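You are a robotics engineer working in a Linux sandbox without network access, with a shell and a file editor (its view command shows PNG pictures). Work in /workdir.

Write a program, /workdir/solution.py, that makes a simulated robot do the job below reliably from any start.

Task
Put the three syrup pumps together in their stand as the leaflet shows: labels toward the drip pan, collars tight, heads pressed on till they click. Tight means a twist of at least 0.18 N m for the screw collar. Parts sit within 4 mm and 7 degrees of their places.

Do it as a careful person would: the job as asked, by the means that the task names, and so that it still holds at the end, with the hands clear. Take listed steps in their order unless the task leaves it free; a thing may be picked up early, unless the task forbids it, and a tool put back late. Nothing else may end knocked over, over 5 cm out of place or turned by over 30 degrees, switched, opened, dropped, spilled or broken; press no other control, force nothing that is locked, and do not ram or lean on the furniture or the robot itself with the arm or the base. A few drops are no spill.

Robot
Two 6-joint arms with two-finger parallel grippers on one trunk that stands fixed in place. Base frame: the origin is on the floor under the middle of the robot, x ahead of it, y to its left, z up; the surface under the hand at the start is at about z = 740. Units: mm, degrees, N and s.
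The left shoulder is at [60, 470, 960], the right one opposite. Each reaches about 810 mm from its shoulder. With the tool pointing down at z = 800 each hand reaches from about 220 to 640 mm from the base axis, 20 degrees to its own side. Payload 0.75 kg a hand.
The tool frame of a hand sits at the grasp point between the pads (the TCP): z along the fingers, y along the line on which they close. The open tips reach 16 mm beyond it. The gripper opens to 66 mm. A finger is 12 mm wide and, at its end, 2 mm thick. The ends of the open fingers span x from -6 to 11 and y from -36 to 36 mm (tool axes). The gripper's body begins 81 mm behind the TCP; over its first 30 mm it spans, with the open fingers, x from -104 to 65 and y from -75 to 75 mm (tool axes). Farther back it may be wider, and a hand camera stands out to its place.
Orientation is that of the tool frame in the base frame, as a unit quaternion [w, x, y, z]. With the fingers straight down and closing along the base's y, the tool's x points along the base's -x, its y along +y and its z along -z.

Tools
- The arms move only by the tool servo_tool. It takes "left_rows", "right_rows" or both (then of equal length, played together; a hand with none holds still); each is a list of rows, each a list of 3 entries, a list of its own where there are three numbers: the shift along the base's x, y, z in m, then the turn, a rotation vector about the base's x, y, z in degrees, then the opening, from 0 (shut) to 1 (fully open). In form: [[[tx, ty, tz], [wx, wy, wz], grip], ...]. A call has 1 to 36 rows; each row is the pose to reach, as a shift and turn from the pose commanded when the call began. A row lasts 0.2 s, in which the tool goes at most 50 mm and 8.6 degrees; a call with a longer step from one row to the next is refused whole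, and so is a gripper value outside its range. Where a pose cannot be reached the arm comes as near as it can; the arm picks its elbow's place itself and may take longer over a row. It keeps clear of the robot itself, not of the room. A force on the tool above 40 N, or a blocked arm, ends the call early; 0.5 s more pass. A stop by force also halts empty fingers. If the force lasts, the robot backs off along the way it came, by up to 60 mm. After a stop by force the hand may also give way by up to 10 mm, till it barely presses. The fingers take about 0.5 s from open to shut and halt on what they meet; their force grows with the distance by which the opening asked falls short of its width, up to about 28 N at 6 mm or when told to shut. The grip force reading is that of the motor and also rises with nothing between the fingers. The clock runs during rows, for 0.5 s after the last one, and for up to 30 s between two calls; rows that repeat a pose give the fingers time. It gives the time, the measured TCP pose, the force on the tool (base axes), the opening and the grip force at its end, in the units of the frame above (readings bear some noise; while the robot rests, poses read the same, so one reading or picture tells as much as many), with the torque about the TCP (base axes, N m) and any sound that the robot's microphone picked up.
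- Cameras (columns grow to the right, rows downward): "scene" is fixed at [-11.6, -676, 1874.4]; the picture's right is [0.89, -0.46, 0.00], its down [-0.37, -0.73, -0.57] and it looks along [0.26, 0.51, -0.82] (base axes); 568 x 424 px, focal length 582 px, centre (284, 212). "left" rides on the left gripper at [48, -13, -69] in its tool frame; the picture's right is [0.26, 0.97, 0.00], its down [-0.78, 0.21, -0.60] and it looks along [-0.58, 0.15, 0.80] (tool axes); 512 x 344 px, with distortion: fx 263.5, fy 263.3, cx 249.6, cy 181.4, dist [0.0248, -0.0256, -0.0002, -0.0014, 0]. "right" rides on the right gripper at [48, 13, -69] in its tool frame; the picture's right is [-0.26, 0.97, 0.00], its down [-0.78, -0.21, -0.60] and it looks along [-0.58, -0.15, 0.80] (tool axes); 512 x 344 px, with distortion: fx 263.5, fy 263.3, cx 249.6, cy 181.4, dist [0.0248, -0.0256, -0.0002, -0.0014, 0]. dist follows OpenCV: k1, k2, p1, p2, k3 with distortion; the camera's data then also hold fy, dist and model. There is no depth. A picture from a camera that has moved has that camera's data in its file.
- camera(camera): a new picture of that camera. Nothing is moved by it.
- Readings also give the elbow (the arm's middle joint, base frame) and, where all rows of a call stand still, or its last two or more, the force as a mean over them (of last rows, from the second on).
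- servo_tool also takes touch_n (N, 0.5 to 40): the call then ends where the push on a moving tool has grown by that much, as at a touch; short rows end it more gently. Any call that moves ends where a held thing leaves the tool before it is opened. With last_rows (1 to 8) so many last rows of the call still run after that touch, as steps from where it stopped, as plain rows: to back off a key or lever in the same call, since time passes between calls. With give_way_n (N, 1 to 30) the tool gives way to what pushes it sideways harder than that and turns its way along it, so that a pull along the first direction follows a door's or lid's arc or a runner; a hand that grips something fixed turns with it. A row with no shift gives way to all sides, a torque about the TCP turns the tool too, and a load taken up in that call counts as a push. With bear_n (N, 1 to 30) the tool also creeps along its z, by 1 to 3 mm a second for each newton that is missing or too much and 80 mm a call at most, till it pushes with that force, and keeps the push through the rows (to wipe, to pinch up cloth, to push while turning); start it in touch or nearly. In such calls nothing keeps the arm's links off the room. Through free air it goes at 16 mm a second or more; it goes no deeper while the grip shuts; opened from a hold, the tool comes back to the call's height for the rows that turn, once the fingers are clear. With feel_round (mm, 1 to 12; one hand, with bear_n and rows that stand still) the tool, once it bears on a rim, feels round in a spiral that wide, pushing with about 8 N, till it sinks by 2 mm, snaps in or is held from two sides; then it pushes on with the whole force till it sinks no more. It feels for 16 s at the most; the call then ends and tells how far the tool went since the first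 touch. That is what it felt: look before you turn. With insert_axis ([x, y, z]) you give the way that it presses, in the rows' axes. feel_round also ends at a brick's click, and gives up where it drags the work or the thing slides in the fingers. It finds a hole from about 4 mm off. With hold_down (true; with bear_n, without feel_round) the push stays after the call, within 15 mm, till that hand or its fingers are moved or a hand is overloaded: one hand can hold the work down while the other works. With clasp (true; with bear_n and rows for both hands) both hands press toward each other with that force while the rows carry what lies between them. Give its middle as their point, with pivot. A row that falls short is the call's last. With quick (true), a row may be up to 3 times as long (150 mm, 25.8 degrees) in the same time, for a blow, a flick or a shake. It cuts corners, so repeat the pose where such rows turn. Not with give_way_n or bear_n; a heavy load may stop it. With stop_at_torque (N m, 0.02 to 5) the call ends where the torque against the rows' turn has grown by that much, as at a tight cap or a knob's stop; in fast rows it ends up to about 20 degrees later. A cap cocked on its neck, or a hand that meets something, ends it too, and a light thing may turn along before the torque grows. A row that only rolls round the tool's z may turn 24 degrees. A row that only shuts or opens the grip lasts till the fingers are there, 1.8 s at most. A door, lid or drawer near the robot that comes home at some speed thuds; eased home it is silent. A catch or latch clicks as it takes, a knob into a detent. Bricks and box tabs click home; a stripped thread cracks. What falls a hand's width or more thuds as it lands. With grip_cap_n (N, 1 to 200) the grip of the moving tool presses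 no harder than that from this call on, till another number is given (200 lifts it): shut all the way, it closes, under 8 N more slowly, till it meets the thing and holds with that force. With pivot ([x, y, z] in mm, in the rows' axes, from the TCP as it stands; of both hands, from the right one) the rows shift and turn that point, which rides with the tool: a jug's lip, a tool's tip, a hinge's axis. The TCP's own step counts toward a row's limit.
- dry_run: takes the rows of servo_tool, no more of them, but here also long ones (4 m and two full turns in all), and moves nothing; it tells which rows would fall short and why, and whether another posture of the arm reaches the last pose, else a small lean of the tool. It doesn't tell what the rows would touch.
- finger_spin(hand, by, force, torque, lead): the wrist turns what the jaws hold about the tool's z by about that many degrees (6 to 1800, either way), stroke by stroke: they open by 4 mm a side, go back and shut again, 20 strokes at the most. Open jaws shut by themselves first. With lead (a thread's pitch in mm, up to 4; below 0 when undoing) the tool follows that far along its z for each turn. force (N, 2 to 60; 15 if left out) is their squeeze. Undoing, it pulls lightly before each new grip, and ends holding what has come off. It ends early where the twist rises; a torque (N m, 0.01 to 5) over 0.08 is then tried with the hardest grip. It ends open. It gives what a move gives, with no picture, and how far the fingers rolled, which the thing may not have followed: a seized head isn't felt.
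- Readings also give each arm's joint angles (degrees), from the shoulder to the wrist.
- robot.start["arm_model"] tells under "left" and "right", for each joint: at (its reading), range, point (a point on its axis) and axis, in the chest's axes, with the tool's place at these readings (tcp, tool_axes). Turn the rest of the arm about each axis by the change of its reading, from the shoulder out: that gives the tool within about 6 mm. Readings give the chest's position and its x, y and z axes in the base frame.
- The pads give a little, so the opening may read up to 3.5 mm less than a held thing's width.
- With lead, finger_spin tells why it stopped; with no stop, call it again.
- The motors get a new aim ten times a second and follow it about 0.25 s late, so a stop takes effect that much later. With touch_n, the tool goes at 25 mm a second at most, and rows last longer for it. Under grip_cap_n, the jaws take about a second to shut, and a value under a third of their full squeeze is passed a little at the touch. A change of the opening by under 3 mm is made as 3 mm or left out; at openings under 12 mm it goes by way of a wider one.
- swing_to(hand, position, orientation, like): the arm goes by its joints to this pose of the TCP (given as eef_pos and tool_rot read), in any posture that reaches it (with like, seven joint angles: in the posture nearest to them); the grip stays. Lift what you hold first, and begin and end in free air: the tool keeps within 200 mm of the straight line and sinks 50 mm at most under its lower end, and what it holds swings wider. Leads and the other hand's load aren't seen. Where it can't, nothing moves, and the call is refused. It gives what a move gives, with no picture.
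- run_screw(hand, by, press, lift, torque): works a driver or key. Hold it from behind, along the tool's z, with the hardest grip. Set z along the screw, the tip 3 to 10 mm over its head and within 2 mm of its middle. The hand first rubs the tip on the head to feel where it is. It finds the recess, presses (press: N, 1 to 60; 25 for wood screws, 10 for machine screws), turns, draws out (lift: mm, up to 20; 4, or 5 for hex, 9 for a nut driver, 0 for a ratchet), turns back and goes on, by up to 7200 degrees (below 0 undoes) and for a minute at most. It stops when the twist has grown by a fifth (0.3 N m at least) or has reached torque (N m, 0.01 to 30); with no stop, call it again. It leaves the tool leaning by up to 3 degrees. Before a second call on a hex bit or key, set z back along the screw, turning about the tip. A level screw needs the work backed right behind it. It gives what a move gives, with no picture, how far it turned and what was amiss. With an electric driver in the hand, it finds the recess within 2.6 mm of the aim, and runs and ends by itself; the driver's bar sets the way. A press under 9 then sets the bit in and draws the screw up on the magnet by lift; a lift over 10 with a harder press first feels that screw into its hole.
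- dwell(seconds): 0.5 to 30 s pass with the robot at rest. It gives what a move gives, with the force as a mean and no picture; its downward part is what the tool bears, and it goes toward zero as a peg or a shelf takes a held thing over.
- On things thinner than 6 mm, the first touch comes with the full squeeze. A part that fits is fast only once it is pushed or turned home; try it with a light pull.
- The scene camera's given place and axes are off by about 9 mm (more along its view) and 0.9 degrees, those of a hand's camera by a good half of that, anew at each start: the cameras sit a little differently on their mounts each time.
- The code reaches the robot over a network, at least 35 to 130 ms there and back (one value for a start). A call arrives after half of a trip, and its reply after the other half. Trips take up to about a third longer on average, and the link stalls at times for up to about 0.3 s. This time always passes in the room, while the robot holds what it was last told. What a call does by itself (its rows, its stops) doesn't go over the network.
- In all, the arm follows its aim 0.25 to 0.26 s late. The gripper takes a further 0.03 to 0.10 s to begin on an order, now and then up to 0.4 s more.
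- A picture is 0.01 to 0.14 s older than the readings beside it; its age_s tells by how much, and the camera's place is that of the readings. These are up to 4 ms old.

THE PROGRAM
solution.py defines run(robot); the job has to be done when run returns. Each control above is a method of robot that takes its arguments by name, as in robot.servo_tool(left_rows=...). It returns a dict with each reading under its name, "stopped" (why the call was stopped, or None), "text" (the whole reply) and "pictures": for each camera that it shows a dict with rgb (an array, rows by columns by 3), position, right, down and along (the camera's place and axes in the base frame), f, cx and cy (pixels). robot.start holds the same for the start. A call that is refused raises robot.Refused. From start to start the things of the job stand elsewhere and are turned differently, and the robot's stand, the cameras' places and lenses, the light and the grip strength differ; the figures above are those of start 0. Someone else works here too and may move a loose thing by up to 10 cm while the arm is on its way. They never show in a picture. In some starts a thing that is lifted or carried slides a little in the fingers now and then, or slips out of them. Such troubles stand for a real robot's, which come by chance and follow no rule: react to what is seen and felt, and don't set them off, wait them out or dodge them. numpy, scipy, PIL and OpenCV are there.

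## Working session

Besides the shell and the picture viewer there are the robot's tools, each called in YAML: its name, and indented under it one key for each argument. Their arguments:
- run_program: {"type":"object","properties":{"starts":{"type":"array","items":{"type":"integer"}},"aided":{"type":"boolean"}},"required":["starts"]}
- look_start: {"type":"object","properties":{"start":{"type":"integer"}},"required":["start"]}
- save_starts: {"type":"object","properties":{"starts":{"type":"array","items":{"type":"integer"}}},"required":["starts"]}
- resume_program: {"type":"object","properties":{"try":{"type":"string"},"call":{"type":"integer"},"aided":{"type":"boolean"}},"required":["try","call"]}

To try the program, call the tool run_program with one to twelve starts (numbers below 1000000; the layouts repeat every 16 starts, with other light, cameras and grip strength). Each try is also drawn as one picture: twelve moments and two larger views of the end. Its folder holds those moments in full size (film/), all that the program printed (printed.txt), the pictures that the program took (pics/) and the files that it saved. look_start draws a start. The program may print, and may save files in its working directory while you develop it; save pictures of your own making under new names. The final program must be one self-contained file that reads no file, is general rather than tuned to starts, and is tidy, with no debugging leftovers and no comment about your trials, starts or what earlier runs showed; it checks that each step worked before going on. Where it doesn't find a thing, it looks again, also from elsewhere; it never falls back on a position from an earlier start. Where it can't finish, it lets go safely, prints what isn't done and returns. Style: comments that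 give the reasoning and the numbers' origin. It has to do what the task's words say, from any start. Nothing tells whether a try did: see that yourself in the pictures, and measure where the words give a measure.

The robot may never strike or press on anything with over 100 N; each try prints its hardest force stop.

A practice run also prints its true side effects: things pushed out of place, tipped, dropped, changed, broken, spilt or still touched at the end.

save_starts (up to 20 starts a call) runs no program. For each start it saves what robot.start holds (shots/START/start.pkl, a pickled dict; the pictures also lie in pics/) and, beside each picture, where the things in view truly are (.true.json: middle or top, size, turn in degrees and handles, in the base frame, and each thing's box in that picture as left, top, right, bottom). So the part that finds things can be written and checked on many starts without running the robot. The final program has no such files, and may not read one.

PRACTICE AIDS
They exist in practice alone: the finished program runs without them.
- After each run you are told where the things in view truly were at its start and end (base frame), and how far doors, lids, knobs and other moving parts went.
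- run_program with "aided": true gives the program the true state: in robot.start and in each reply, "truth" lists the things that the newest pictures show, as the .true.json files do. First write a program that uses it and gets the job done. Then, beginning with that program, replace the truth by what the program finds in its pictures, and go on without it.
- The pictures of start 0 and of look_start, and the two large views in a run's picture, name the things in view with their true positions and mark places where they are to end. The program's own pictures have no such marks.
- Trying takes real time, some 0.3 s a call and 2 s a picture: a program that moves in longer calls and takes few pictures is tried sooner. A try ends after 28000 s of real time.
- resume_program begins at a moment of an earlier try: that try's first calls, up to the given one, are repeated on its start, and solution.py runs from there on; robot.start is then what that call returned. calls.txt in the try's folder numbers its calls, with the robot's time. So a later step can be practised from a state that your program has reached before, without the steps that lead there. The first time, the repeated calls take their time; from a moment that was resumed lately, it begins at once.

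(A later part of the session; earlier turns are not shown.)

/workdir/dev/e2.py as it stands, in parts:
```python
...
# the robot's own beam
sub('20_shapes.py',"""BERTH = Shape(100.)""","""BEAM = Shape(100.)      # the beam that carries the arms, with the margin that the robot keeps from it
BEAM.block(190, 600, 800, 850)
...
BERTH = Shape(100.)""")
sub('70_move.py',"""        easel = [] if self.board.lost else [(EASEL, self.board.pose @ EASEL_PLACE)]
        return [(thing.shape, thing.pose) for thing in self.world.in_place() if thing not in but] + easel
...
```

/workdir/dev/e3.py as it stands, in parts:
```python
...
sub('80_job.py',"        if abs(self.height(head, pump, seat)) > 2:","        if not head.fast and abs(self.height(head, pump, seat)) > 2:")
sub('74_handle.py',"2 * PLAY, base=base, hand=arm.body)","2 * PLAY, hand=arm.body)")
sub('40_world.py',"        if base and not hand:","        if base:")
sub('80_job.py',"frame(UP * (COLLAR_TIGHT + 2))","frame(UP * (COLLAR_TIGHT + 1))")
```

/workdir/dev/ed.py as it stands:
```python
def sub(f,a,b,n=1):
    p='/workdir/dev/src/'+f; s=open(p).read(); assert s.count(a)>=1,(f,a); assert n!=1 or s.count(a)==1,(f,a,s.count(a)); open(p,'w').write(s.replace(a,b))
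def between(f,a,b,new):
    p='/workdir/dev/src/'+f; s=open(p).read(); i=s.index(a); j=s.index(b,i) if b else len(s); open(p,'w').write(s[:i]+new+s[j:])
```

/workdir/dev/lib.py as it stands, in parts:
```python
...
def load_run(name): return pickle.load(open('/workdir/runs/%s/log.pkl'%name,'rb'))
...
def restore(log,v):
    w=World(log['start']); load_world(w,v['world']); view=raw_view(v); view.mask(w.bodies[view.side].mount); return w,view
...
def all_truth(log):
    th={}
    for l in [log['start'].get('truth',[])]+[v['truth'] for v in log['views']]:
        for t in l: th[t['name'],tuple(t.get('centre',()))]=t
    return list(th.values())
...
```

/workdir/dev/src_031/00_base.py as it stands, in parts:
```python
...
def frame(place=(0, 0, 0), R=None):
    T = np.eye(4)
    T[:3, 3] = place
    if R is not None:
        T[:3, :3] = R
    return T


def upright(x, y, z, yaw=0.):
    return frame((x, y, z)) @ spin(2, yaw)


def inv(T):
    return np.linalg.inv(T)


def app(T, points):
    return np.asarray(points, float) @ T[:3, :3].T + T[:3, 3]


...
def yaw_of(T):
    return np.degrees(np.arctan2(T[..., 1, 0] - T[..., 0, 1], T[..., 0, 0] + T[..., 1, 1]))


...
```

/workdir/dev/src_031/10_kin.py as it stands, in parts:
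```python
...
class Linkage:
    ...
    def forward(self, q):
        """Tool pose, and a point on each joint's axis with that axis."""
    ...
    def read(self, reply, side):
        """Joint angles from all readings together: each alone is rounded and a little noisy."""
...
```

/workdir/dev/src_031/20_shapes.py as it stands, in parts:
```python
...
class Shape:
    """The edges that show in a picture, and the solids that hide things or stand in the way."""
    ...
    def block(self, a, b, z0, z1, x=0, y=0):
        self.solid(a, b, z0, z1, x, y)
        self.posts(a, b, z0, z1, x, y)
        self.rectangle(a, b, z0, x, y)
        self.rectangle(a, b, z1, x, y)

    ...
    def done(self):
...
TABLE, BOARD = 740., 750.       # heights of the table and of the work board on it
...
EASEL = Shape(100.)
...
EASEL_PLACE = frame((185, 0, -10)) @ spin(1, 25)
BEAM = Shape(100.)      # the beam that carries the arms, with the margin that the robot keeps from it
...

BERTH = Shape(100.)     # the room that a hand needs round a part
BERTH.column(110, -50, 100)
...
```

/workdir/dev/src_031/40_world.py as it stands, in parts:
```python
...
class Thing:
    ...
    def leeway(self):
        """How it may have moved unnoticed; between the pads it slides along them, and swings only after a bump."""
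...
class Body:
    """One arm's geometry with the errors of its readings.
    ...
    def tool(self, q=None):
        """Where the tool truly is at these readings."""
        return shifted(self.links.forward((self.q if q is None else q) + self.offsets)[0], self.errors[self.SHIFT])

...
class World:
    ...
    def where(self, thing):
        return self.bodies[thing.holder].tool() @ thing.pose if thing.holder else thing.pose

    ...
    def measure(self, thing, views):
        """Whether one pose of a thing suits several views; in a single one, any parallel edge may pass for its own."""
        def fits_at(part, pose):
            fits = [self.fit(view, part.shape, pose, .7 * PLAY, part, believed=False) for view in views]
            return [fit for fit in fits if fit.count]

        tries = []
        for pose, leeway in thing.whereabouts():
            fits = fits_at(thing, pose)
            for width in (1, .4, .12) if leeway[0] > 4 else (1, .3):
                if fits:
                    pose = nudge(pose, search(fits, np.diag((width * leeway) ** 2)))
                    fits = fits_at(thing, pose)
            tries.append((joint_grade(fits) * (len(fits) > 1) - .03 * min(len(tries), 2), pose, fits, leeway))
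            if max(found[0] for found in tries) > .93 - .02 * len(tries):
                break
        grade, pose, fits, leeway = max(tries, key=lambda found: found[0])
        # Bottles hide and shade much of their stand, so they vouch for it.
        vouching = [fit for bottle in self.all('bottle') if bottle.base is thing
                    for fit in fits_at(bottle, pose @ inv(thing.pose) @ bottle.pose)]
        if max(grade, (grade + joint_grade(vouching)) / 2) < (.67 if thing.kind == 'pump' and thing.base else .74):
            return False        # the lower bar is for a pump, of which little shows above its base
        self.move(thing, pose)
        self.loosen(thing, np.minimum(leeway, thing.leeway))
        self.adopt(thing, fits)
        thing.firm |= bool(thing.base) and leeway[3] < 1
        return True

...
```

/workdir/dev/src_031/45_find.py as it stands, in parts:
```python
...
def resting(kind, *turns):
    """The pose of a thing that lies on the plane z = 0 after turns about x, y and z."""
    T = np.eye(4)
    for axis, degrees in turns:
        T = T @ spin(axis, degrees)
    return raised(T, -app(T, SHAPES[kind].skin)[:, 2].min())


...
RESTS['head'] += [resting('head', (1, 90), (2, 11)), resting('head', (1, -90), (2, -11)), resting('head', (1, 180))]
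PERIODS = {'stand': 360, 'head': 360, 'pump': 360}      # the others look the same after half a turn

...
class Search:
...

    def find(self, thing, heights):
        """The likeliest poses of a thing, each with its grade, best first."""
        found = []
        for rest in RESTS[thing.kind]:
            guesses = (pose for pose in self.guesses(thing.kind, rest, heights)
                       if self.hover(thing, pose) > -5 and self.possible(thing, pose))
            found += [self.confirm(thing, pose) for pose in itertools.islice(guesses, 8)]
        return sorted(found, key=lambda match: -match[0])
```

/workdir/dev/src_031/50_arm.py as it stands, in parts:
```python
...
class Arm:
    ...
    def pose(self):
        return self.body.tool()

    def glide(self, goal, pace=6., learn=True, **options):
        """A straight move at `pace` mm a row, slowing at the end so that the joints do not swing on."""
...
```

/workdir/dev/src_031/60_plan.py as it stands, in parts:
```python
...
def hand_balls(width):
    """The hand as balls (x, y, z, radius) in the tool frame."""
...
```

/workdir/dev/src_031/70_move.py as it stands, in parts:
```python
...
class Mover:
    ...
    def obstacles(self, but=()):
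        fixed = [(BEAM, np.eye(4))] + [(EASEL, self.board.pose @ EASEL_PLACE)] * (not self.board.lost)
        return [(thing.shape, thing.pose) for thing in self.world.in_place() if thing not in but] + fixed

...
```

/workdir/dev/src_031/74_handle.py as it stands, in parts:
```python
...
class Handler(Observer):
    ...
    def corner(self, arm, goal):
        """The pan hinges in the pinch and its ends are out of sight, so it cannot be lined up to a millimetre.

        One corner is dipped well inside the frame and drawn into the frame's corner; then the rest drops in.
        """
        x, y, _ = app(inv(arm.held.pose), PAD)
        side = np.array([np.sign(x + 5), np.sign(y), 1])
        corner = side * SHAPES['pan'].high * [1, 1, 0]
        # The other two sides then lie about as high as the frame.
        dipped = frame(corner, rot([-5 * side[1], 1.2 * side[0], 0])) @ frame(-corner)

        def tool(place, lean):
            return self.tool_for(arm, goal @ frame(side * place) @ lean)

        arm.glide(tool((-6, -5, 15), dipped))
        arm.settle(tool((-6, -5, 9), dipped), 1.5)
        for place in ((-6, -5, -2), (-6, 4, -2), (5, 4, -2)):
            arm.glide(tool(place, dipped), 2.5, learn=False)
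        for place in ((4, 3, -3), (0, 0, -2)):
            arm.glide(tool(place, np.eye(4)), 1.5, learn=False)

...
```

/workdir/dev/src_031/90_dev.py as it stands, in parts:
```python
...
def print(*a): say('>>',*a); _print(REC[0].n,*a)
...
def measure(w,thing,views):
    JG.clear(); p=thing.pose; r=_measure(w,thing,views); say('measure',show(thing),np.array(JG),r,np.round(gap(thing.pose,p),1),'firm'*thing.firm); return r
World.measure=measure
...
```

View /workdir/dev/v.png

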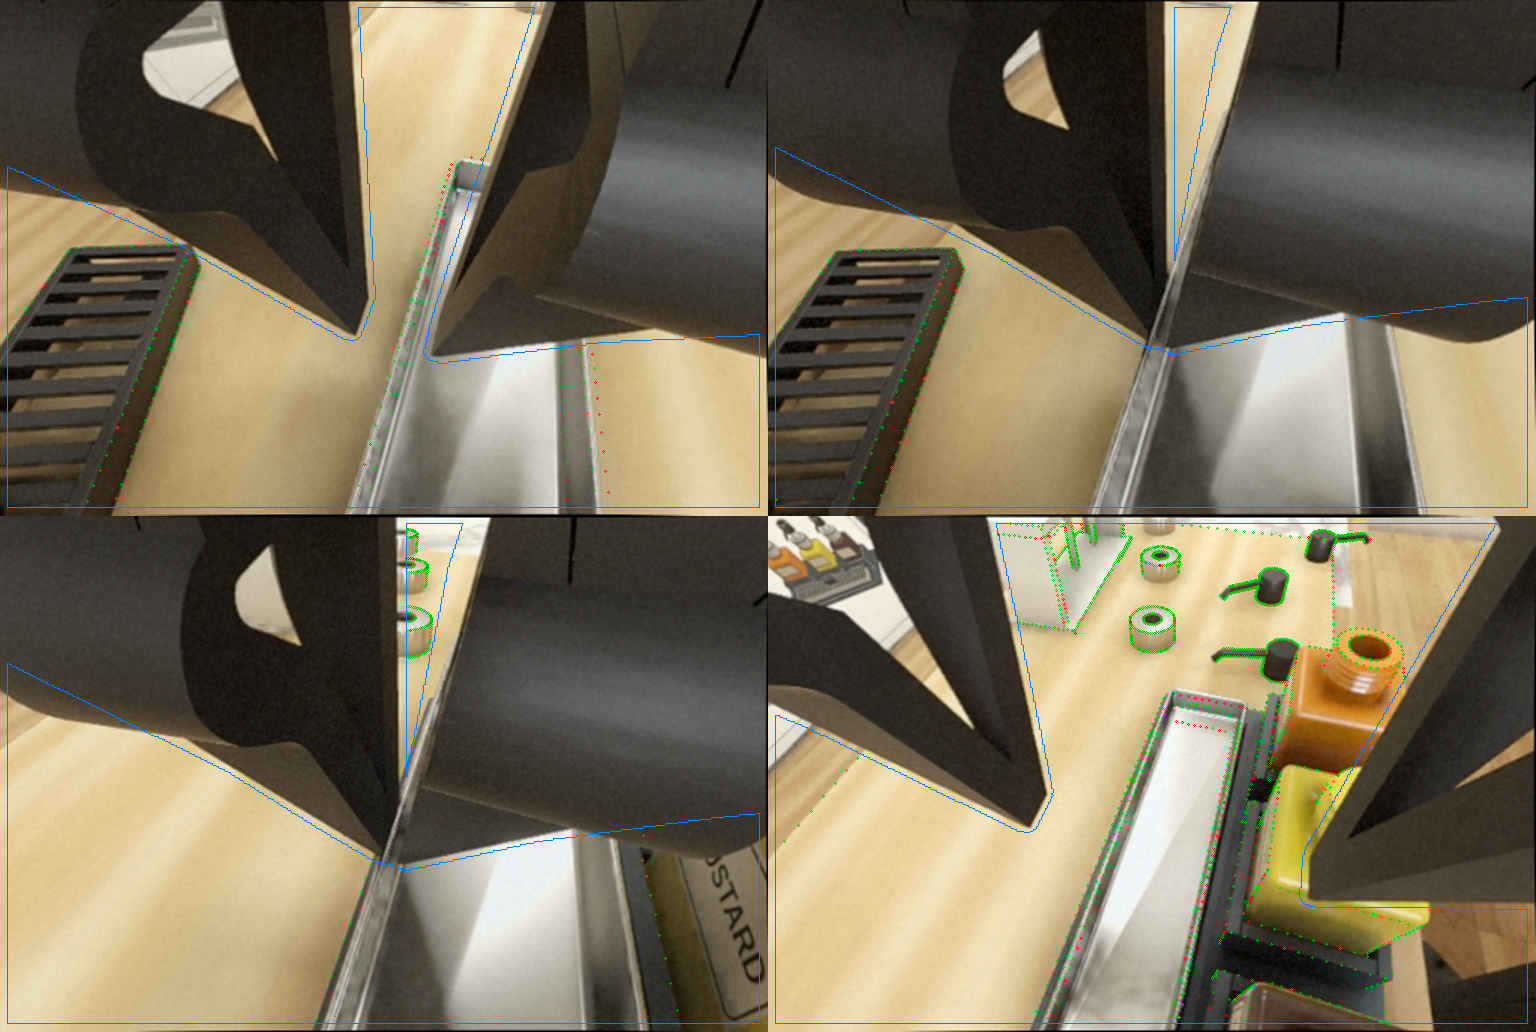

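```bash
cd /workdir/dev; cat > c1.py <<'EOF'
exec(open('/workdir/dev/lib.py').read())
import re,os
for d in sorted(glob.glob('/workdir/runs/0[23][0-9]_start*')):
    r=os.path.basename(d)
    if r[:3] not in sys.argv[1:] or not os.path.exists(d+'/trace.txt'): continue
    tr=open(d+'/trace.txt').read().split('\n'); log=None
    for i,l in enumerate(tr):
        if ' corner ' in l:
            log=log or load_run(r); V=log['views']
            n0=int(l.split()[0]); n1=int(next(x for x in tr[i+1:] if 'let_go' in x or '>>' in x).split()[0])
            grip=[x for x in tr[:i] if ' take ' in x][-1].split()[-1]
            v0=[v for v in V if v['n']<=n0][-1]; v1=next(v for v in V if v['n']>n1)
            def tp(v):
                st=None
                for u in V:
                    st=next((t for t in u['truth'] if t['name']=='pump stand'),st)
                    if u is v: break
                S=upright(*st['centre'][:2],750,st['yaw']); t=next((t for t in v['truth'] if t['name']=='drip pan'),None)
                return None if t is None else np.r_[app(inv(S),t['centre'])-[0,-36,18],t['tilt']].round(0)
            w,_=restore(log,v0); S=w.things[0].pose; pan=w.things[3]
            seq=[(n,app(inv(S@frame((0,-36,8))),(w.bodies[s].tool(q)@pan.pose)[:3,3])) for n,s,aim,q,*_ in log['sent'] if n0-1<=n<=n1]
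            print(r,'g'+grip,'yaw%d'%yaw_of(S),'x%d'%S[0,3],tp(v0),'->',tp(v1),' '.join('(%.0f %.0f %.0f)'%tuple(p) for n,p in seq[:1]+seq[-6:]))
EOF
python c1.py 029 030 032
```

```text
029_start16 g35 yaw178 x361 [ 0.  1. 27.  3.] -> [ 0. -0.  0.  0.] (-2 2 27) (-7 4 13) (-7 6 7) (-7 1 7) (-0 1 7) (-0 0 2) (-0 1 0)
029_start17 g35 yaw-161 x351 [-0.  0. 25.  3.] -> [ 1. -0.  0.  0.] (-2 0 25) (-7 4 14) (-7 4 6) (-5 -1 6) (-0 -1 7) (-1 -1 2) (-0 -0 2)
029_start18 g36 yaw88 x398 [ 4. -1. 33.  5.] -> [405. 118. 248.  10.] (-0 0 26) (-0 0 26)
029_start18 g36 yaw88 x398 [ 7. -6. 33.  4.] -> [406. 116. 245.  10.] (4 -5 31) (4 -5 31)
029_start18 g36 yaw88 x398 [-3. -0. 29.  1.] -> [1. 0. 0. 0.] (-3 0 29) (-5 5 15) (-6 4 5) (-9 -1 6) (-0 -1 6) (0 -1 0) (0 -1 0)
029_start19 g49 yaw-98 x331 [ 3. -0. 27.  1.] -> [-0. -0.  0.  0.] (3 2 26) (4 7 12) (4 6 6) (5 2 5) (-1 1 8) (-0 1 3) (-1 2 0)
029_start19 g42 yaw-98 x331 [ 1. -1. 24.  0.] -> [-0. -0.  0.  0.] (2 -1 24) (6 4 12) (4 5 6) (4 4 5) (0 0 2) (-0 0 -0) (-0 0 0)
029_start20 g36 yaw89 x424 [-3. -0. 28.  1.] -> [1. 0. 0. 0.] (-4 -1 28) (-5 2 13) (-6 2 5) (-9 -2 6) (0 -2 4) (1 -2 -0) (0 -2 -0)
029_start21 g36 yaw90 x388 [-1. -1. 27.  1.] -> [1. 0. 0. 0.] (-3 1 24) (-6 5 14) (-6 5 1) (-8 1 2) (-0 1 4) (-0 1 -0) (-0 2 -1)
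029_start23 g36 yaw92 x365 [ 3.  1. 27.  2.] -> [1. 1. 0. 0.] (1 1 23) (-6 4 14) (-7 4 3) (-9 0 3) (-1 1 3) (-1 0 -2) (-1 1 -1)
029_start24 g41 yaw10 x358 [ 1. -2. 27.  1.] -> [-1.  1.  0.  0.] (-0 -1 27) (-7 5 14) (-7 6 6) (-6 1 5) (-0 0 4) (-0 0 0) (-1 2 1)
029_start26 g35 yaw125 x401 [-1.  1. 24.  1.] -> [-1. -0.  0.  0.] (-1 1 23) (-7 3 14) (-7 4 4) (-8 -1 4) (1 -1 5) (1 -1 1) (1 -1 -1)
029_start27 g49 yaw-132 x424 [-5.  1. 28.  2.] -> [-1. -1.  0.  0.] (-1 1 27) (6 4 12) (7 5 4) (7 -1 5) (3 -1 4) (3 -1 -1) (3 -1 -1)
029_start29 g42 yaw177 x405 [-1.  1. 27.  1.] -> [-1. -0.  0.  0.] (-1 1 27) (6 4 14) (4 6 7) (3 0 6) (-1 1 4) (-1 1 1) (-2 1 1)
029_start30 g36 yaw100 x398 [-2.  1. 26.  1.] -> [-0.  0.  0.  0.] (-3 1 27) (-7 4 13) (-6 5 6) (-8 -0 5) (-0 0 6) (0 0 1) (0 1 0)
030_start22 g49 yaw-88 x336 [-1. -3. 29.  1.] -> [-1.  0.  0.  0.] (-0 -3 27) (5 5 14) (7 4 4) (6 -0 4) (-0 -0 5) (-0 -0 1) (0 -0 -1)
030_start25 g36 yaw105 x397 [-4.  2. 34.  1.] -> [-1. -0.  0.  0.] (-4 2 30) (-4 5 14) (-7 4 3) (-8 0 3) (0 1 3) (-0 0 -1) (-0 0 -1)
030_start31 g29 yaw6 x352 [-3. -2. 29.  1.] -> [-1. -1.  0.  0.] (-0 -1 28) (-5 5 11) (-5 3 7) (-5 -0 5) (3 -0 4) (3 -1 0) (3 -0 1)
030_start32 g35 yaw178 x360 [ 2. -1. 28.  2.] -> [ 0. -1.  0.  0.] (1 -0 25) (-6 5 13) (-8 6 5) (-7 -0 5) (-1 -0 6) (-1 -0 1) (-1 -0 -1)
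030_start33 g35 yaw-163 x352 [ 4.  3. 29.  1.] -> [ 0. -1.  0.  0.] (2 1 27) (-8 4 13) (-7 4 3) (-7 -2 3) (-2 -2 3) (-2 -2 -2) (-2 -2 -2)
030_start33 g35 yaw-162 x352 [ 1.  0. 28.  1.] -> [-1.  1.  0.  0.] (-0 1 27) (-6 6 13) (-5 5 5) (-6 -1 5) (2 -3 5) (2 -3 0) (2 -3 0)
030_start34 g36 yaw88 x396 [-0.  1. 28.  1.] -> [ 1. -3.  3.  7.] (-1 1 27) (-5 4 14) (-7 3 6) (-10 -2 6) (2 -5 6) (2 -6 5) (-0 -5 4)
030_start34 g64 yaw88 x396 [ 3.  0. 28.  1.] -> [1. 0. 0. 0.] (1 0 25) (-6 4 13) (-6 3 5) (-8 -1 3) (-1 -0 3) (-1 -0 -0) (-1 -0 -0)
030_start35 g49 yaw-98 x326 [ 1. -0. 32.  1.] -> [ 0. -0.  0.  0.] (1 1 30) (5 4 13) (5 5 4) (5 0 4) (-0 -0 7) (-1 0 2) (0 1 -0)
030_start36 g64 yaw77 x424 [-2.  1. 29.  2.] -> [-1. -0.  3.  2.] (-3 1 28) (-4 2 13) (-6 1 5) (-7 -0 3) (-3 -0 3) (-3 -0 1) (-3 -1 1)
030_start40 g41 yaw9 x358 [ 0. -2. 28.  0.] -> [-0. -0.  0.  0.] (0 -0 29) (-5 5 13) (-5 2 6) (-5 -0 6) (1 -1 5) (1 -1 2) (1 -1 2)
030_start42 g35 yaw125 x402 [ 0.  3. 34.  3.] -> [1. 0. 0. 0.] (-1 3 28) (-6 4 14) (-6 5 2) (-6 -0 2) (0 -0 4) (0 -1 -1) (0 0 -3)
030_start43 g64 yaw86 x418 [-2.  1. 27.  1.] -> [-0. -0.  0.  0.] (-3 2 27) (-7 3 15) (-7 3 5) (-8 0 5) (-4 2 6) (-2 1 1) (-2 0 1)
030_start46 g36 yaw98 x395 [ 2. -1. 27.  0.] -> [-3.  0.  3.  2.] (-0 -0 29) (-3 6 10) (-8 4 6) (-10 3 6) (-3 3 7) (-4 1 4) (-4 1 4)
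030_start46 g36 yaw98 x395 [ 1.  1. 26.  2.] -> [-1.  1.  0.  0.] (1 1 25) (-5 5 11) (-8 4 6) (-9 -0 5) (0 -0 4) (-1 -1 1) (-1 -0 1)
032_start37 g36 yaw88 x388 [-2. -0. 25.  1.] -> [-4. -1.  3.  2.] (-2 0 28) (-5 4 14) (-8 1 8) (-9 -1 8) (-3 -0 8) (-4 -1 6) (-4 -1 6)
032_start38 g49 yaw-88 x346 [ 1. -2. 28.  0.] -> [-1.  0.  0.  0.] (2 -2 28) (6 5 14) (6 3 5) (5 -0 5) (-1 -1 5) (-1 -1 0) (-1 -1 -0)
032_start39 g36 yaw106 x377 [-1.  1. 29.  0.] -> [-0. -0.  0.  0.] (-1 2 28) (-5 4 12) (-7 5 5) (-9 1 5) (0 1 4) (0 1 0) (-1 0 0)
032_start44 g49 yaw-136 x339 [ 0.  3. 30.  0.] -> [-1. -2.  0.  0.] (2 2 29) (6 5 14) (7 5 5) (6 -1 5) (-0 -1 6) (-0 -1 1) (-0 -1 1)
032_start45 g42 yaw177 x408 [-1.  1. 26.  0.] -> [-1. -1.  0.  0.] (-2 2 27) (5 5 13) (6 6 7) (5 2 6) (-1 1 6) (-1 0 0) (-1 0 0)
032_start47 g49 yaw7 x351 [-2. -3. 31.  1.] -> [-0.  1.  0.  0.] (0 -1 32) (7 5 15) (6 5 6) (7 0 6) (2 0 4) (1 0 1) (2 1 2)
032_start48 g35 yaw178 x360 [-1. -0. 27.  1.] -> [ 0. -0.  0.  0.] (-1 2 27) (-6 7 14) (-6 7 6) (-7 -0 7) (-1 -0 7) (2 -0 2) (1 0 1)
032_start49 g35 yaw-162 x348 [ 2. -0. 27.  0.] -> [ 1. -0.  0.  0.] (2 -0 27) (-8 5 13) (-7 5 6) (-6 -1 6) (1 -1 6) (1 -1 1) (1 -0 1)
032_start50 g36 yaw89 x399 [-1.  0. 25.  0.] -> [-6.  0.  3.  2.] (-1 1 26) (-6 6 14) (-8 5 7) (-12 0 7) (-4 1 6) (-4 1 4) (-5 1 4)
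032_start62 g35 yaw125 x405 [-1.  1. 27.  1.] -> [1. 0. 0. 0.] (-1 1 28) (-6 4 13) (-7 4 6) (-7 2 5) (1 -0 6) (1 -1 1) (-0 -1 0)
```

```bash
cd /workdir; ls shots | head -30; ls shots/3 shots/3/pics; ls runs/032_start51 runs/032_start51/film; cat > dev/s1.py <<'EOF'
import cv2,numpy as np,glob
ims=[]
for s in range(16):
    f=glob.glob('/workdir/shots/%d/pics/*scene.png'%s)
    im=cv2.imread(f[0]) if f else np.zeros((424,568,3),np.uint8)
    im=cv2.resize(im,(454,339)); cv2.putText(im,str(s),(5,25),0,1,(0,0,255),2); ims.append(im)
cv2.imwrite('/workdir/dev/v.png',np.vstack([np.hstack(ims[i:i+4]) for i in range(0,16,4)]))
EOF
python dev/s1.py
```

```text
0
1
10
11
12
13
14
15
2
3
4
41
45
5
6
7
8
9
shots/3:
pics
start.pkl

shots/3/pics:
000_left.json
000_left.png
000_left.true.json
000_right.json
000_right.png
000_right.true.json
000_scene.json
000_scene.png
000_scene.true.json
runs/032_start51:
calls.txt
film
film.png
log.pkl
pics
printed.txt
solution.py
trace.txt

runs/032_start51/film:
00_0s.png
01_19s.png
02_44s.png
03_66s.png
04_90s.png
05_115s.png
06_141s.png
07_246s.png
08_296s.png
09_358s.png
10_436s.png
11_493s.png
```

View /workdir/dev/v.png

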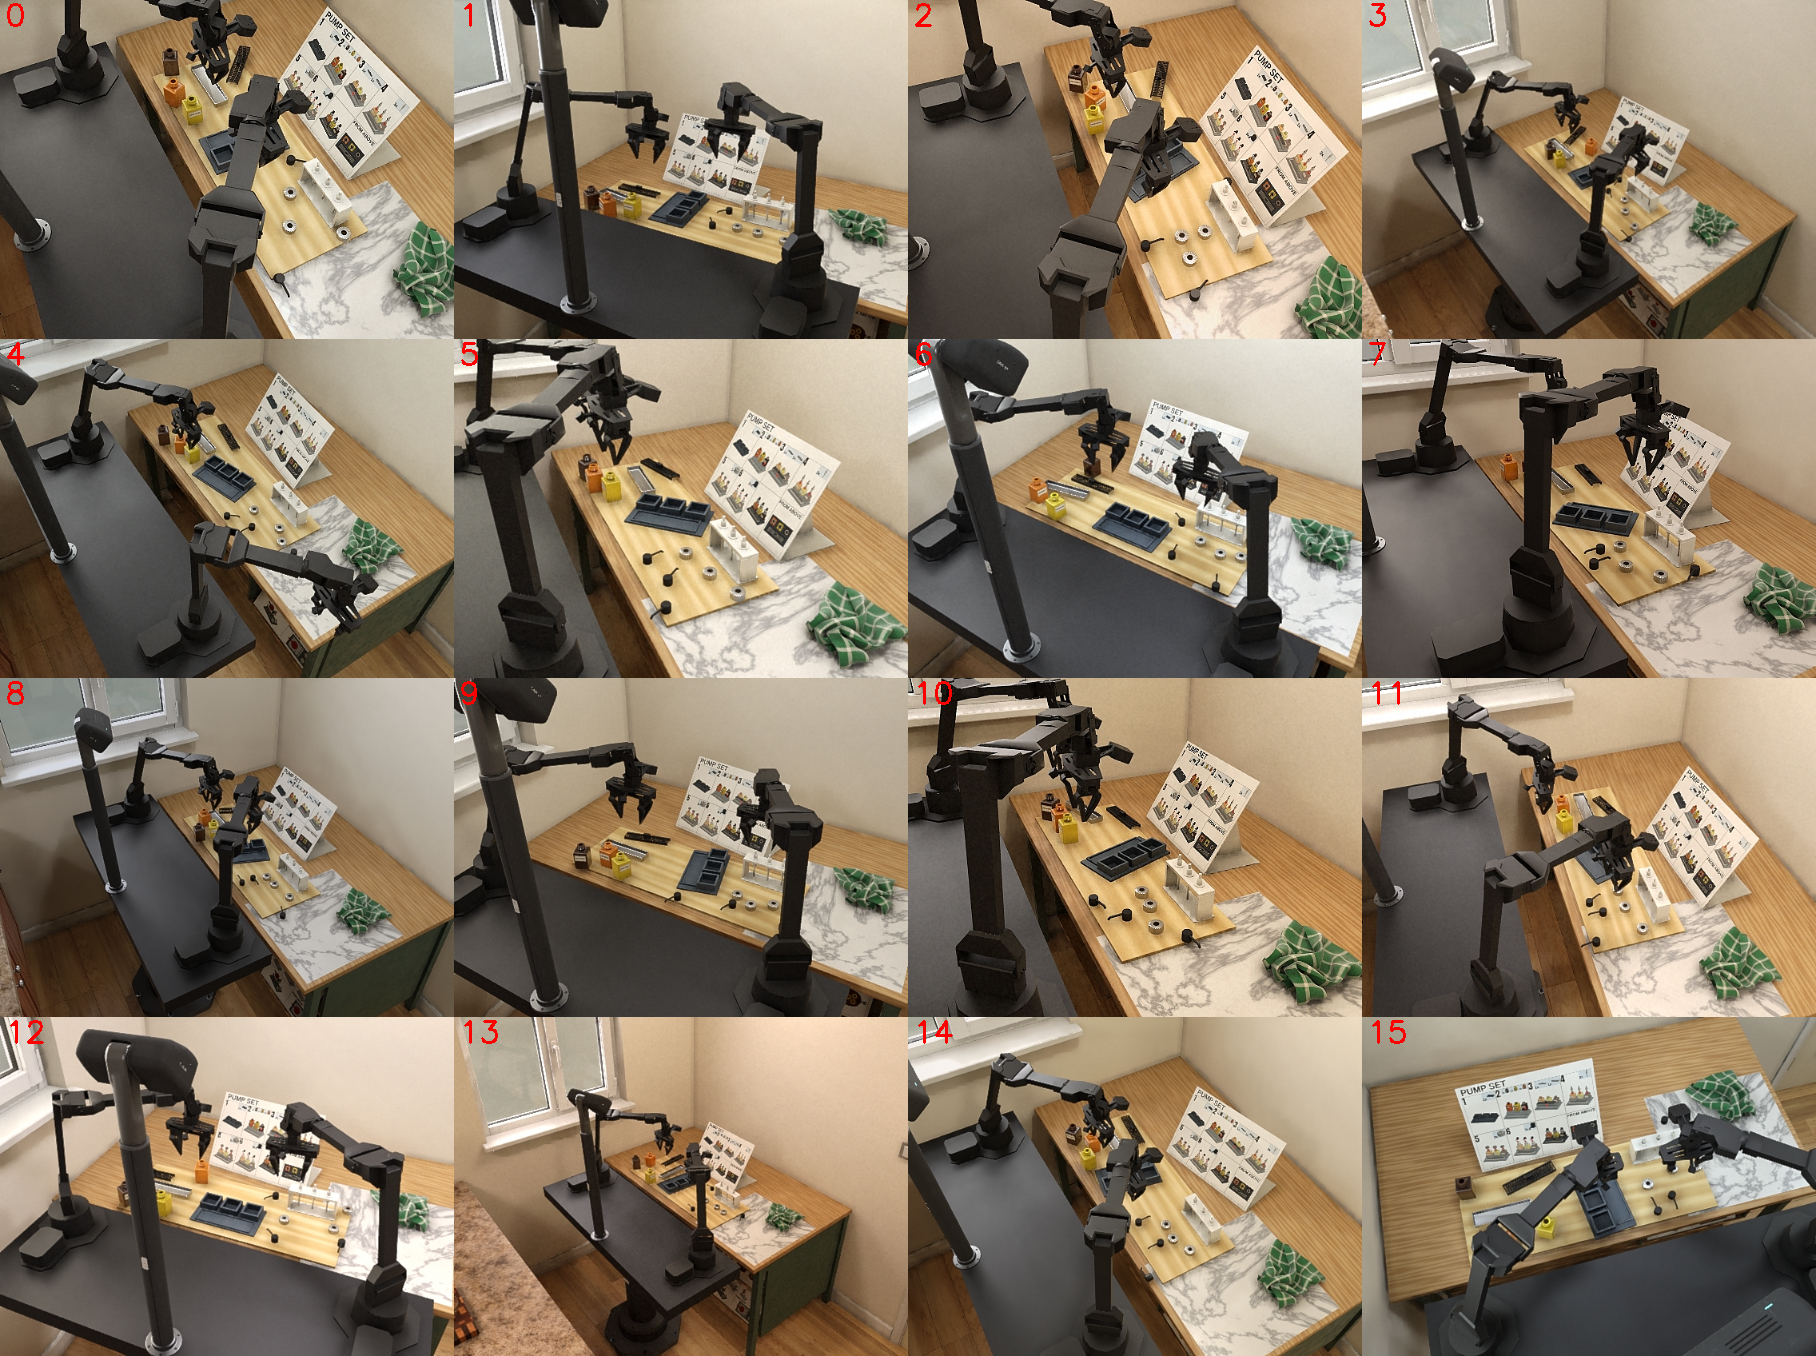

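```bash
cd /workdir/dev; tail -12 ../runs/032_start51/trace.txt | cut -c1-200; cat ../runs/032_start51/printed.txt | tail -20 | cut -c1-250; python - <<'EOF'
exec(open('/workdir/dev/lib.py').read())
log=load_run('032_start51')
for c in log['calls'][-5:]: print(c[0],c[1],c[3]['text'][:700].replace('\n',' | ')); print()
print([ (t['name'],t['centre']) for t in all_truth(log) if 'board' in t['name'] or 'bottle' in t['name']])
EOF
```

```text
    arm.follow(np.array([np.interp(ticks, clock, joint) for joint in way.T]).T)
    ~~~~~~~~~~^^^^^^^^^^^^^^^^^^^^^^^^^^^^^^^^^^^^^^^^^^^^^^^^^^^^^^^^^^^^^^^^^
  File "solution.py", line 1201, in follow
    self.send(aims[1:count + 1], **options)
    ~~~~~~~~~^^^^^^^^^^^^^^^^^^^^^^^^^^^^^^
  File "solution.py", line 2425, in send
    try: _send(s,aims,**k)
         ~~~~~^^^^^^^^^^^^
  File "solution.py", line 1225, in send
    raise Trouble(stopped)
<run_path>.Trouble: stopped in row 18 (left hand): the arm was blocked (hand on something outside); the commanded pose is now the measured one

141 2516, in go
    _go(s,arm,goal,floor)
    ~~~^^^^^^^^^^^^^^^^^^
  File "solution.py", line 1473, in go
    arm.follow(np.array([np.interp(ticks, clock, joint) for joint in way.T]).T)
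    ~~~~~~~~~~^^^^^^^^^^^^^^^^^^^^^^^^^^^^^^^^^^^^^^^^^^^^^^^^^^^^^^^^^^^^^^^^^
  File "solution.py", line 1201, in follow
    self.send(aims[1:count + 1], **options)
    ~~~~~~~~~^^^^^^^^^^^^^^^^^^^^^^^^^^^^^^
  File "solution.py", line 2425, in send
    try: _send(s,aims,**k)
         ~~~~~^^^^^^^^^^^^
  File "solution.py", line 1225, in send
    raise Trouble(stopped)
<run_path>.Trouble: stopped in row 18 (left hand): the arm was blocked (hand on something outside); the commanded pose is now the measured one

calls 141 pics 55 cpu 159 t 493.2
134 servo_tool time_s: 476.0 | left_eef_pos: [542.5, 348.1, 954.9] | left_tool_rot: [-0.001, 0.878, 0.479, 0.002] | left_force: [-9.8, 2.0, -1.9] | left_moment: [-0.08, -0.02, 0.09] | left_gripper_width: 66.0 | left_finger_force: 0.1 | left_joint angles: [14.3, 29.6, 0.0, 67.5, -0.2, 82.9, -108.4] | left_elbow: [254.0, 421.1, 1192.1] | right_eef_pos: [331.7, -478.1, 1029.5] | right_tool_rot: [0.007, -0.013, 0.999, -0.036] | right_force: [0.3, -0.1, 0.0] | right_moment: [0.03, -0.01, 0.04] | right_gripper_width: 66.0 | right_finger_force: 0.0 | right_joint angles: [1.4, -16.7, 0.0, 113.6, -4.2, 82.4, 0.4] | right_elbow: [30.9, -471.0, 1263.9] | left joints allow a turn about the tool's z of: [60.0, -280.0] | chest position: [0.1, 0.0, 960.1] | 

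136 servo_tool time_s: 481.7 | left_eef_pos: [505.6, 338.8, 947.4] | left_tool_rot: [-0.048, 0.042, 0.995, 0.078] | left_force: [10.3, -2.1, -0.3] | left_moment: [-0.01, 0.1, -0.02] | left_gripper_width: 66.0 | left_finger_force: 0.1 | left_joint angles: [19.4, 28.6, 0.0, 71.3, -6.9, 88.2, 15.2] | left_elbow: [244.9, 404.9, 1195.0] | right_eef_pos: [331.7, -478.1, 1029.6] | right_tool_rot: [0.007, -0.012, 0.999, -0.037] | right_force: [0.8, -0.2, 0.0] | right_moment: [-0.02, -0.01, 0.03] | right_gripper_width: 66.0 | right_finger_force: 0.1 | right_joint angles: [1.4, -16.7, 0.0, 113.6, -4.2, 82.4, 0.4] | right_elbow: [30.9, -471.0, 1263.9] | left joints allow a turn about the tool's z of: [190.0, -160.0] | chest position: [0.1, 0.0, 960.1] | 

137 servo_tool time_s: 484.7 | left_eef_pos: [494.7, 337.4, 946.1] | left_tool_rot: [-0.028, -0.23, 0.966, 0.116] | left_force: [6.5, -2.1, 0.0] | left_moment: [0.05, 0.09, -0.05] | left_gripper_width: 66.0 | left_finger_force: 0.0 | left_joint angles: [21.0, 28.2, 0.0, 72.6, -9.1, 89.5, 48.6] | left_elbow: [241.1, 401.0, 1196.1] | right_eef_pos: [331.7, -478.1, 1029.6] | right_tool_rot: [0.007, -0.012, 0.999, -0.037] | right_force: [1.2, 0.3, -0.2] | right_moment: [0.0, 0.03, 0.01] | right_gripper_width: 66.0 | right_finger_force: 0.0 | right_joint angles: [1.3, -16.7, 0.0, 113.6, -4.2, 82.4, 0.4] | right_elbow: [30.9, -471.0, 1263.9] | left joints allow a turn about the tool's z of: [220.0, -120.0] | chest position: [0.1, 0.0, 960.1] | chest

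139 servo_tool time_s: 488.9 | left_eef_pos: [388.6, 394.2, 953.3] | left_tool_rot: [-0.163, -0.669, 0.725, 0.012] | left_force: [6.3, -1.2, 0.5] | left_moment: [-0.06, 0.02, -0.09] | left_gripper_width: 66.0 | left_finger_force: 0.0 | left_joint angles: [5.4, 8.0, 0.0, 102.8, 13.0, 83.2, 87.6] | left_elbow: [159.9, 460.9, 1249.0] | right_eef_pos: [331.6, -478.2, 1029.5] | right_tool_rot: [0.007, -0.012, 0.999, -0.037] | right_force: [0.0, -0.4, -0.5] | right_moment: [0.02, 0.01, 0.01] | right_gripper_width: 66.0 | right_finger_force: 0.0 | right_joint angles: [1.3, -16.7, 0.0, 113.6, -4.2, 82.4, 0.4] | right_elbow: [30.9, -471.0, 1263.9] | left joints allow a turn about the tool's z of: [260.0, -80.0] | chest position: [0.1, 0.0, 960.1] | che

141 servo_tool time_s: 493.2 | left_eef_pos: [271.5, 559.6, 951.4] | left_tool_rot: [-0.013, -0.102, 0.984, -0.146] | left_force: [-2.7, -1.4, 0.6] | left_moment: [-0.04, -0.06, -0.08] | left_gripper_width: 66.0 | left_finger_force: 0.1 | left_joint angles: [-35.0, -14.3, 0.0, 128.5, 14.3, 76.0, -27.9] | left_elbow: [45.8, 461.0, 1264.9] | right_eef_pos: [331.6, -478.1, 1029.6] | right_tool_rot: [0.007, -0.012, 0.999, -0.037] | right_force: [0.8, -0.2, -0.1] | right_moment: [0.03, 0.03, 0.01] | right_gripper_width: 66.0 | right_finger_force: 0.0 | right_joint angles: [1.3, -16.7, 0.0, 113.6, -4.2, 82.4, 0.4] | right_elbow: [30.9, -471.0, 1263.9] | left joints allow a turn about the tool's z of: [140.0, -200.0] | the left wrist leant on somet

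[('honey bottle', [540.0, 169.0, 795.0]), ('mustard bottle', [351.0, 182.0, 795.0]), ('molasses bottle', [354.0, 270.0, 795.0]), ('maple work board', [424.0, 14.0, 745.0])]
```

View /workdir/runs/032_start51/film/11_493s.png

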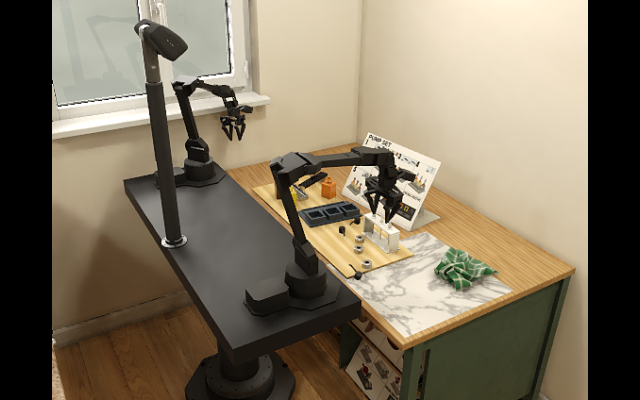

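```bash
cd /workdir/dev; python - <<'EOF'
exec(open('/workdir/dev/lib.py').read())
log=load_run('032_start51')
c=log['calls'][-1]; print(c[3]['text'][-600:])
print(log['start']['pictures']['scene'].keys())
for r in sorted(glob.glob('/workdir/runs/03[02]_start*')):
    log=load_run(r.split('/')[-1]); b=[t for t in all_truth(log) if 'board' in t['name']][0]
    B=Body(log['start'],'left',None); ys=[]
    for n,s,aim,q,w,*_ in log['sent']:
        if s=='left':
            T=B.links.forward(q)[0]; bl=hand_balls(w); p=app(T,bl[:,:3]); ys.append((p[:,1]+bl[:,3]).max())
    print(r[-11:],int(r[-2:])%16,b['centre'],b['yaw'],'max hand y',round(max(ys)),'rel board',round(max(ys)-b['centre'][1]))
EOF
```

```text
007, -0.012, 0.999, -0.037]
right_force: [0.8, -0.2, -0.1]
right_moment: [0.03, 0.03, 0.01]
right_gripper_width: 66.0
right_finger_force: 0.0
right_joint angles: [1.3, -16.7, 0.0, 113.6, -4.2, 82.4, 0.4]
right_elbow: [30.9, -471.0, 1263.9]
left joints allow a turn about the tool's z of: [140.0, -200.0]
the left wrist leant on something, up to 29 N
chest position: [0.1, 0.0, 960.1]
chest axes: [[1.0, 0.0001, 0.0], [-0.0001, 1.0, 0.0001], [0.0, -0.0001, 1.0]]
stops so far: 1
stopped in row 18 (left hand): the arm was blocked (hand on something outside); the commanded pose is now the measured one
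dict_keys(['position', 'right', 'down', 'along', 'f', 'cx', 'cy', 'age_s', 'rgb'])
030_start22 6 [430.0, 70.0, 745.0] -90.0 max hand y 672 rel board 602
030_start25 9 [480.0, 20.0, 745.0] -90.0 max hand y 674 rel board 654
030_start31 15 [417.0, 79.0, 745.0] -90.0 max hand y 650 rel board 571
030_start32 0 [429.0, 69.0, 745.0] -90.0 max hand y 674 rel board 605
030_start33 1 [430.0, 20.0, 745.0] -90.0 max hand y 674 rel board 654
030_start34 2 [480.0, 120.0, 745.0] -90.0 max hand y 673 rel board 553
030_start35 3 [424.0, 14.0, 745.0] -90.0 max hand y 672 rel board 658
030_start36 4 [523.0, 70.0, 745.0] -90.0 max hand y 673 rel board 603
030_start40 8 [430.0, 20.0, 745.0] -90.0 max hand y 675 rel board 655
030_start42 10 [480.0, 70.0, 745.0] -90.0 max hand y 672 rel board 602
030_start43 11 [524.0, 64.0, 745.0] -91.0 max hand y 674 rel board 610
030_start46 14 [484.0, 33.0, 745.0] -91.0 max hand y 673 rel board 640
032_start37 5 [480.0, 20.0, 745.0] -90.0 max hand y 675 rel board 655
032_start38 6 [430.0, 70.0, 745.0] -90.0 max hand y 674 rel board 604
032_start39 7 [436.0, 18.0, 745.0] -89.0 max hand y 673 rel board 655
032_start41 9 [480.0, 20.0, 745.0] -90.0 max hand y 654 rel board 634
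032_start44 12 [430.0, 70.0, 745.0] -90.0 max hand y 674 rel board 604
032_start45 13 [480.0, 170.0, 745.0] -90.0 max hand y 738 rel board 568
032_start47 15 [417.0, 79.0, 745.0] -90.0 max hand y 673 rel board 594
032_start48 0 [429.0, 69.0, 745.0] -90.0 max hand y 675 rel board 606
032_start49 1 [430.0, 20.0, 745.0] -90.0 max hand y 674 rel board 654
032_start50 2 [480.0, 120.0, 745.0] -90.0 max hand y 674 rel board 554
032_start51 3 [424.0, 14.0, 745.0] -90.0 max hand y 674 rel board 660
032_start62 14 [484.0, 33.0, 745.0] -91.0 max hand y 674 rel board 641
```

```bash
cd /workdir/dev; cat ed.py; cat u14.py; python - <<'EOF'
exec(open('ed.py').read())
sub('40_world.py',"        thing.firm |= bool(thing.base) and leeway[3] < 1\n","        if thing.base and leeway[3] < 1:\n            thing.firm = True\n")
sub('90_dev.py',"'firm'*thing.firm","'firm'*bool(thing.firm)")
sub('74_handle.py',"""        for place in ((-6, -5, -2), (-6, 4, -2), (5, 4, -2)):
            arm.glide(tool(place, dipped), 2.5, learn=False)
        for place in ((4, 3, -3), (0, 0, -2)):
""","""        for place in ((-6, -5, -2), (-6, 4, -2)):
            arm.glide(tool(place, dipped), 2.5, learn=False)
        # Friction holds the soft arm back, so it is aimed ever farther till the pan has come to the frame's end.
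        for beyond in (5, 9, 13):
            arm.glide(tool((beyond, 3, -2), dipped), 2.5, learn=False)
            if side[0] * (inv(goal) @ self.world.where(arm.held))[0, 3] > -1:
                break
        for place in ((beyond - 1, 3, -3), (0, 0, -2)):
""")
sub('20_shapes.py',"""BERTH = Shape(100.)""","""WALL = Shape(100.)      # a window sill juts out of the left wall, some 650 mm from the board's middle
WALL.block(500, 50, TABLE, 1400, 400, 685)
WALL.done()

BERTH = Shape(100.)""")
sub('70_move.py',"""        fixed = [(BEAM, np.eye(4))] + [(EASEL, self.board.pose @ EASEL_PLACE)] * (not self.board.lost)
""","""        fixed = [(BEAM, np.eye(4)), (WALL, frame((0, self.board.pose[1, 3], 0)))]
        fixed += [(EASEL, self.board.pose @ EASEL_PLACE)] * (not self.board.lost)
""")
sub('45_find.py',"""PERIODS = {""","""# Astride the board's edge, which is 10 mm high, a small part leans by so much as its width gives.
LEANING = {'head': [resting('head', (2, way), (0, 25), (2, -way)) for way in range(0, 360, 60)],
           'collar': [resting('collar', (0, 18))]}
PERIODS = {""")
between('45_find.py',"    def find(self, thing, heights):","@@END@@","") if False else None
EOF
tail -12 src/45_find.py
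```

```text
def sub(f,a,b,n=1):
    p='/workdir/dev/src/'+f; s=open(p).read(); assert s.count(a)>=1,(f,a); assert n!=1 or s.count(a)==1,(f,a,s.count(a)); open(p,'w').write(s.replace(a,b))
def between(f,a,b,new):
    p='/workdir/dev/src/'+f; s=open(p).read(); i=s.index(a); j=s.index(b,i) if b else len(s); open(p,'w').write(s[:i]+new+s[j:])
exec(open('/workdir/dev/lib.py').read())
def world_for(s):
    log=load_run(SURVEY[s]); start,P,E,T,truth=pickle.load(open('/tmp/surv%d.pkl'%s,'rb')); H=Job(FakeRobot(start)); w=H.world; w.P=P
    for b,e in zip(w.bodies.values(),E): b.errors=e
    for t,(p,l,f) in zip(w.things,T): t.pose,t.lost,t.firm=p,l,f
    views=[raw_view(v) for v in log['views'][:20]]
    for v in views: v.mask(w.bodies[v.side].mount)
    b=next(x for x in truth if 'board' in x['name']); points=app(upright(*b['centre'][:2],750,wrap(b['yaw']+90,180)),lattice(np.linspace(-130,130,8),np.linspace(-380,380,20),[0]))
    for side in w.bodies:
        shots=[(v,w.camera(v)) for v in views if v.side==side]
        w.wood[side]=np.median(np.vstack([v.colours(c,points[v.shows(c,points)]) for v,c in shots if v.shows(c,points).any()]),0)
    return H,views,truth
if __name__=='__main__':
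  for s in SURVEY:
    H,views,truth=world_for(s); b=next(x for x in truth if 'board' in x['name']); st=next(x for x in truth if 'stand' in x['name'])
    g=Search(H.world,views,*FIELD).guesses('board',np.eye(4),[BOARD])
    print(s,b['centre'],b['yaw'],st['centre'][:2],[(p[:2,3]-b['centre'][:2]).astype(int).tolist()+[round(float(wrap(yaw_of(p),180)),1)] for p in g[:4]],flush=True)
        """How high above the ground a thing at this pose would be; at the board's edge there is no telling."""
        height, margin = self.world.ground(app(pose, thing.shape.middle))
        return (app(pose, thing.shape.skin)[:, 2].min() - height) * (margin > 12)

    def find(self, thing, heights):
        """The likeliest poses of a thing, each with its grade, best first."""
        found = []
        for rest in RESTS[thing.kind]:
            guesses = (pose for pose in self.guesses(thing.kind, rest, heights)
                       if self.hover(thing, pose) > -5 and self.possible(thing, pose))
            found += [self.confirm(thing, pose) for pose in itertools.islice(guesses, 8)]
        return sorted(found, key=lambda match: -match[0])
```

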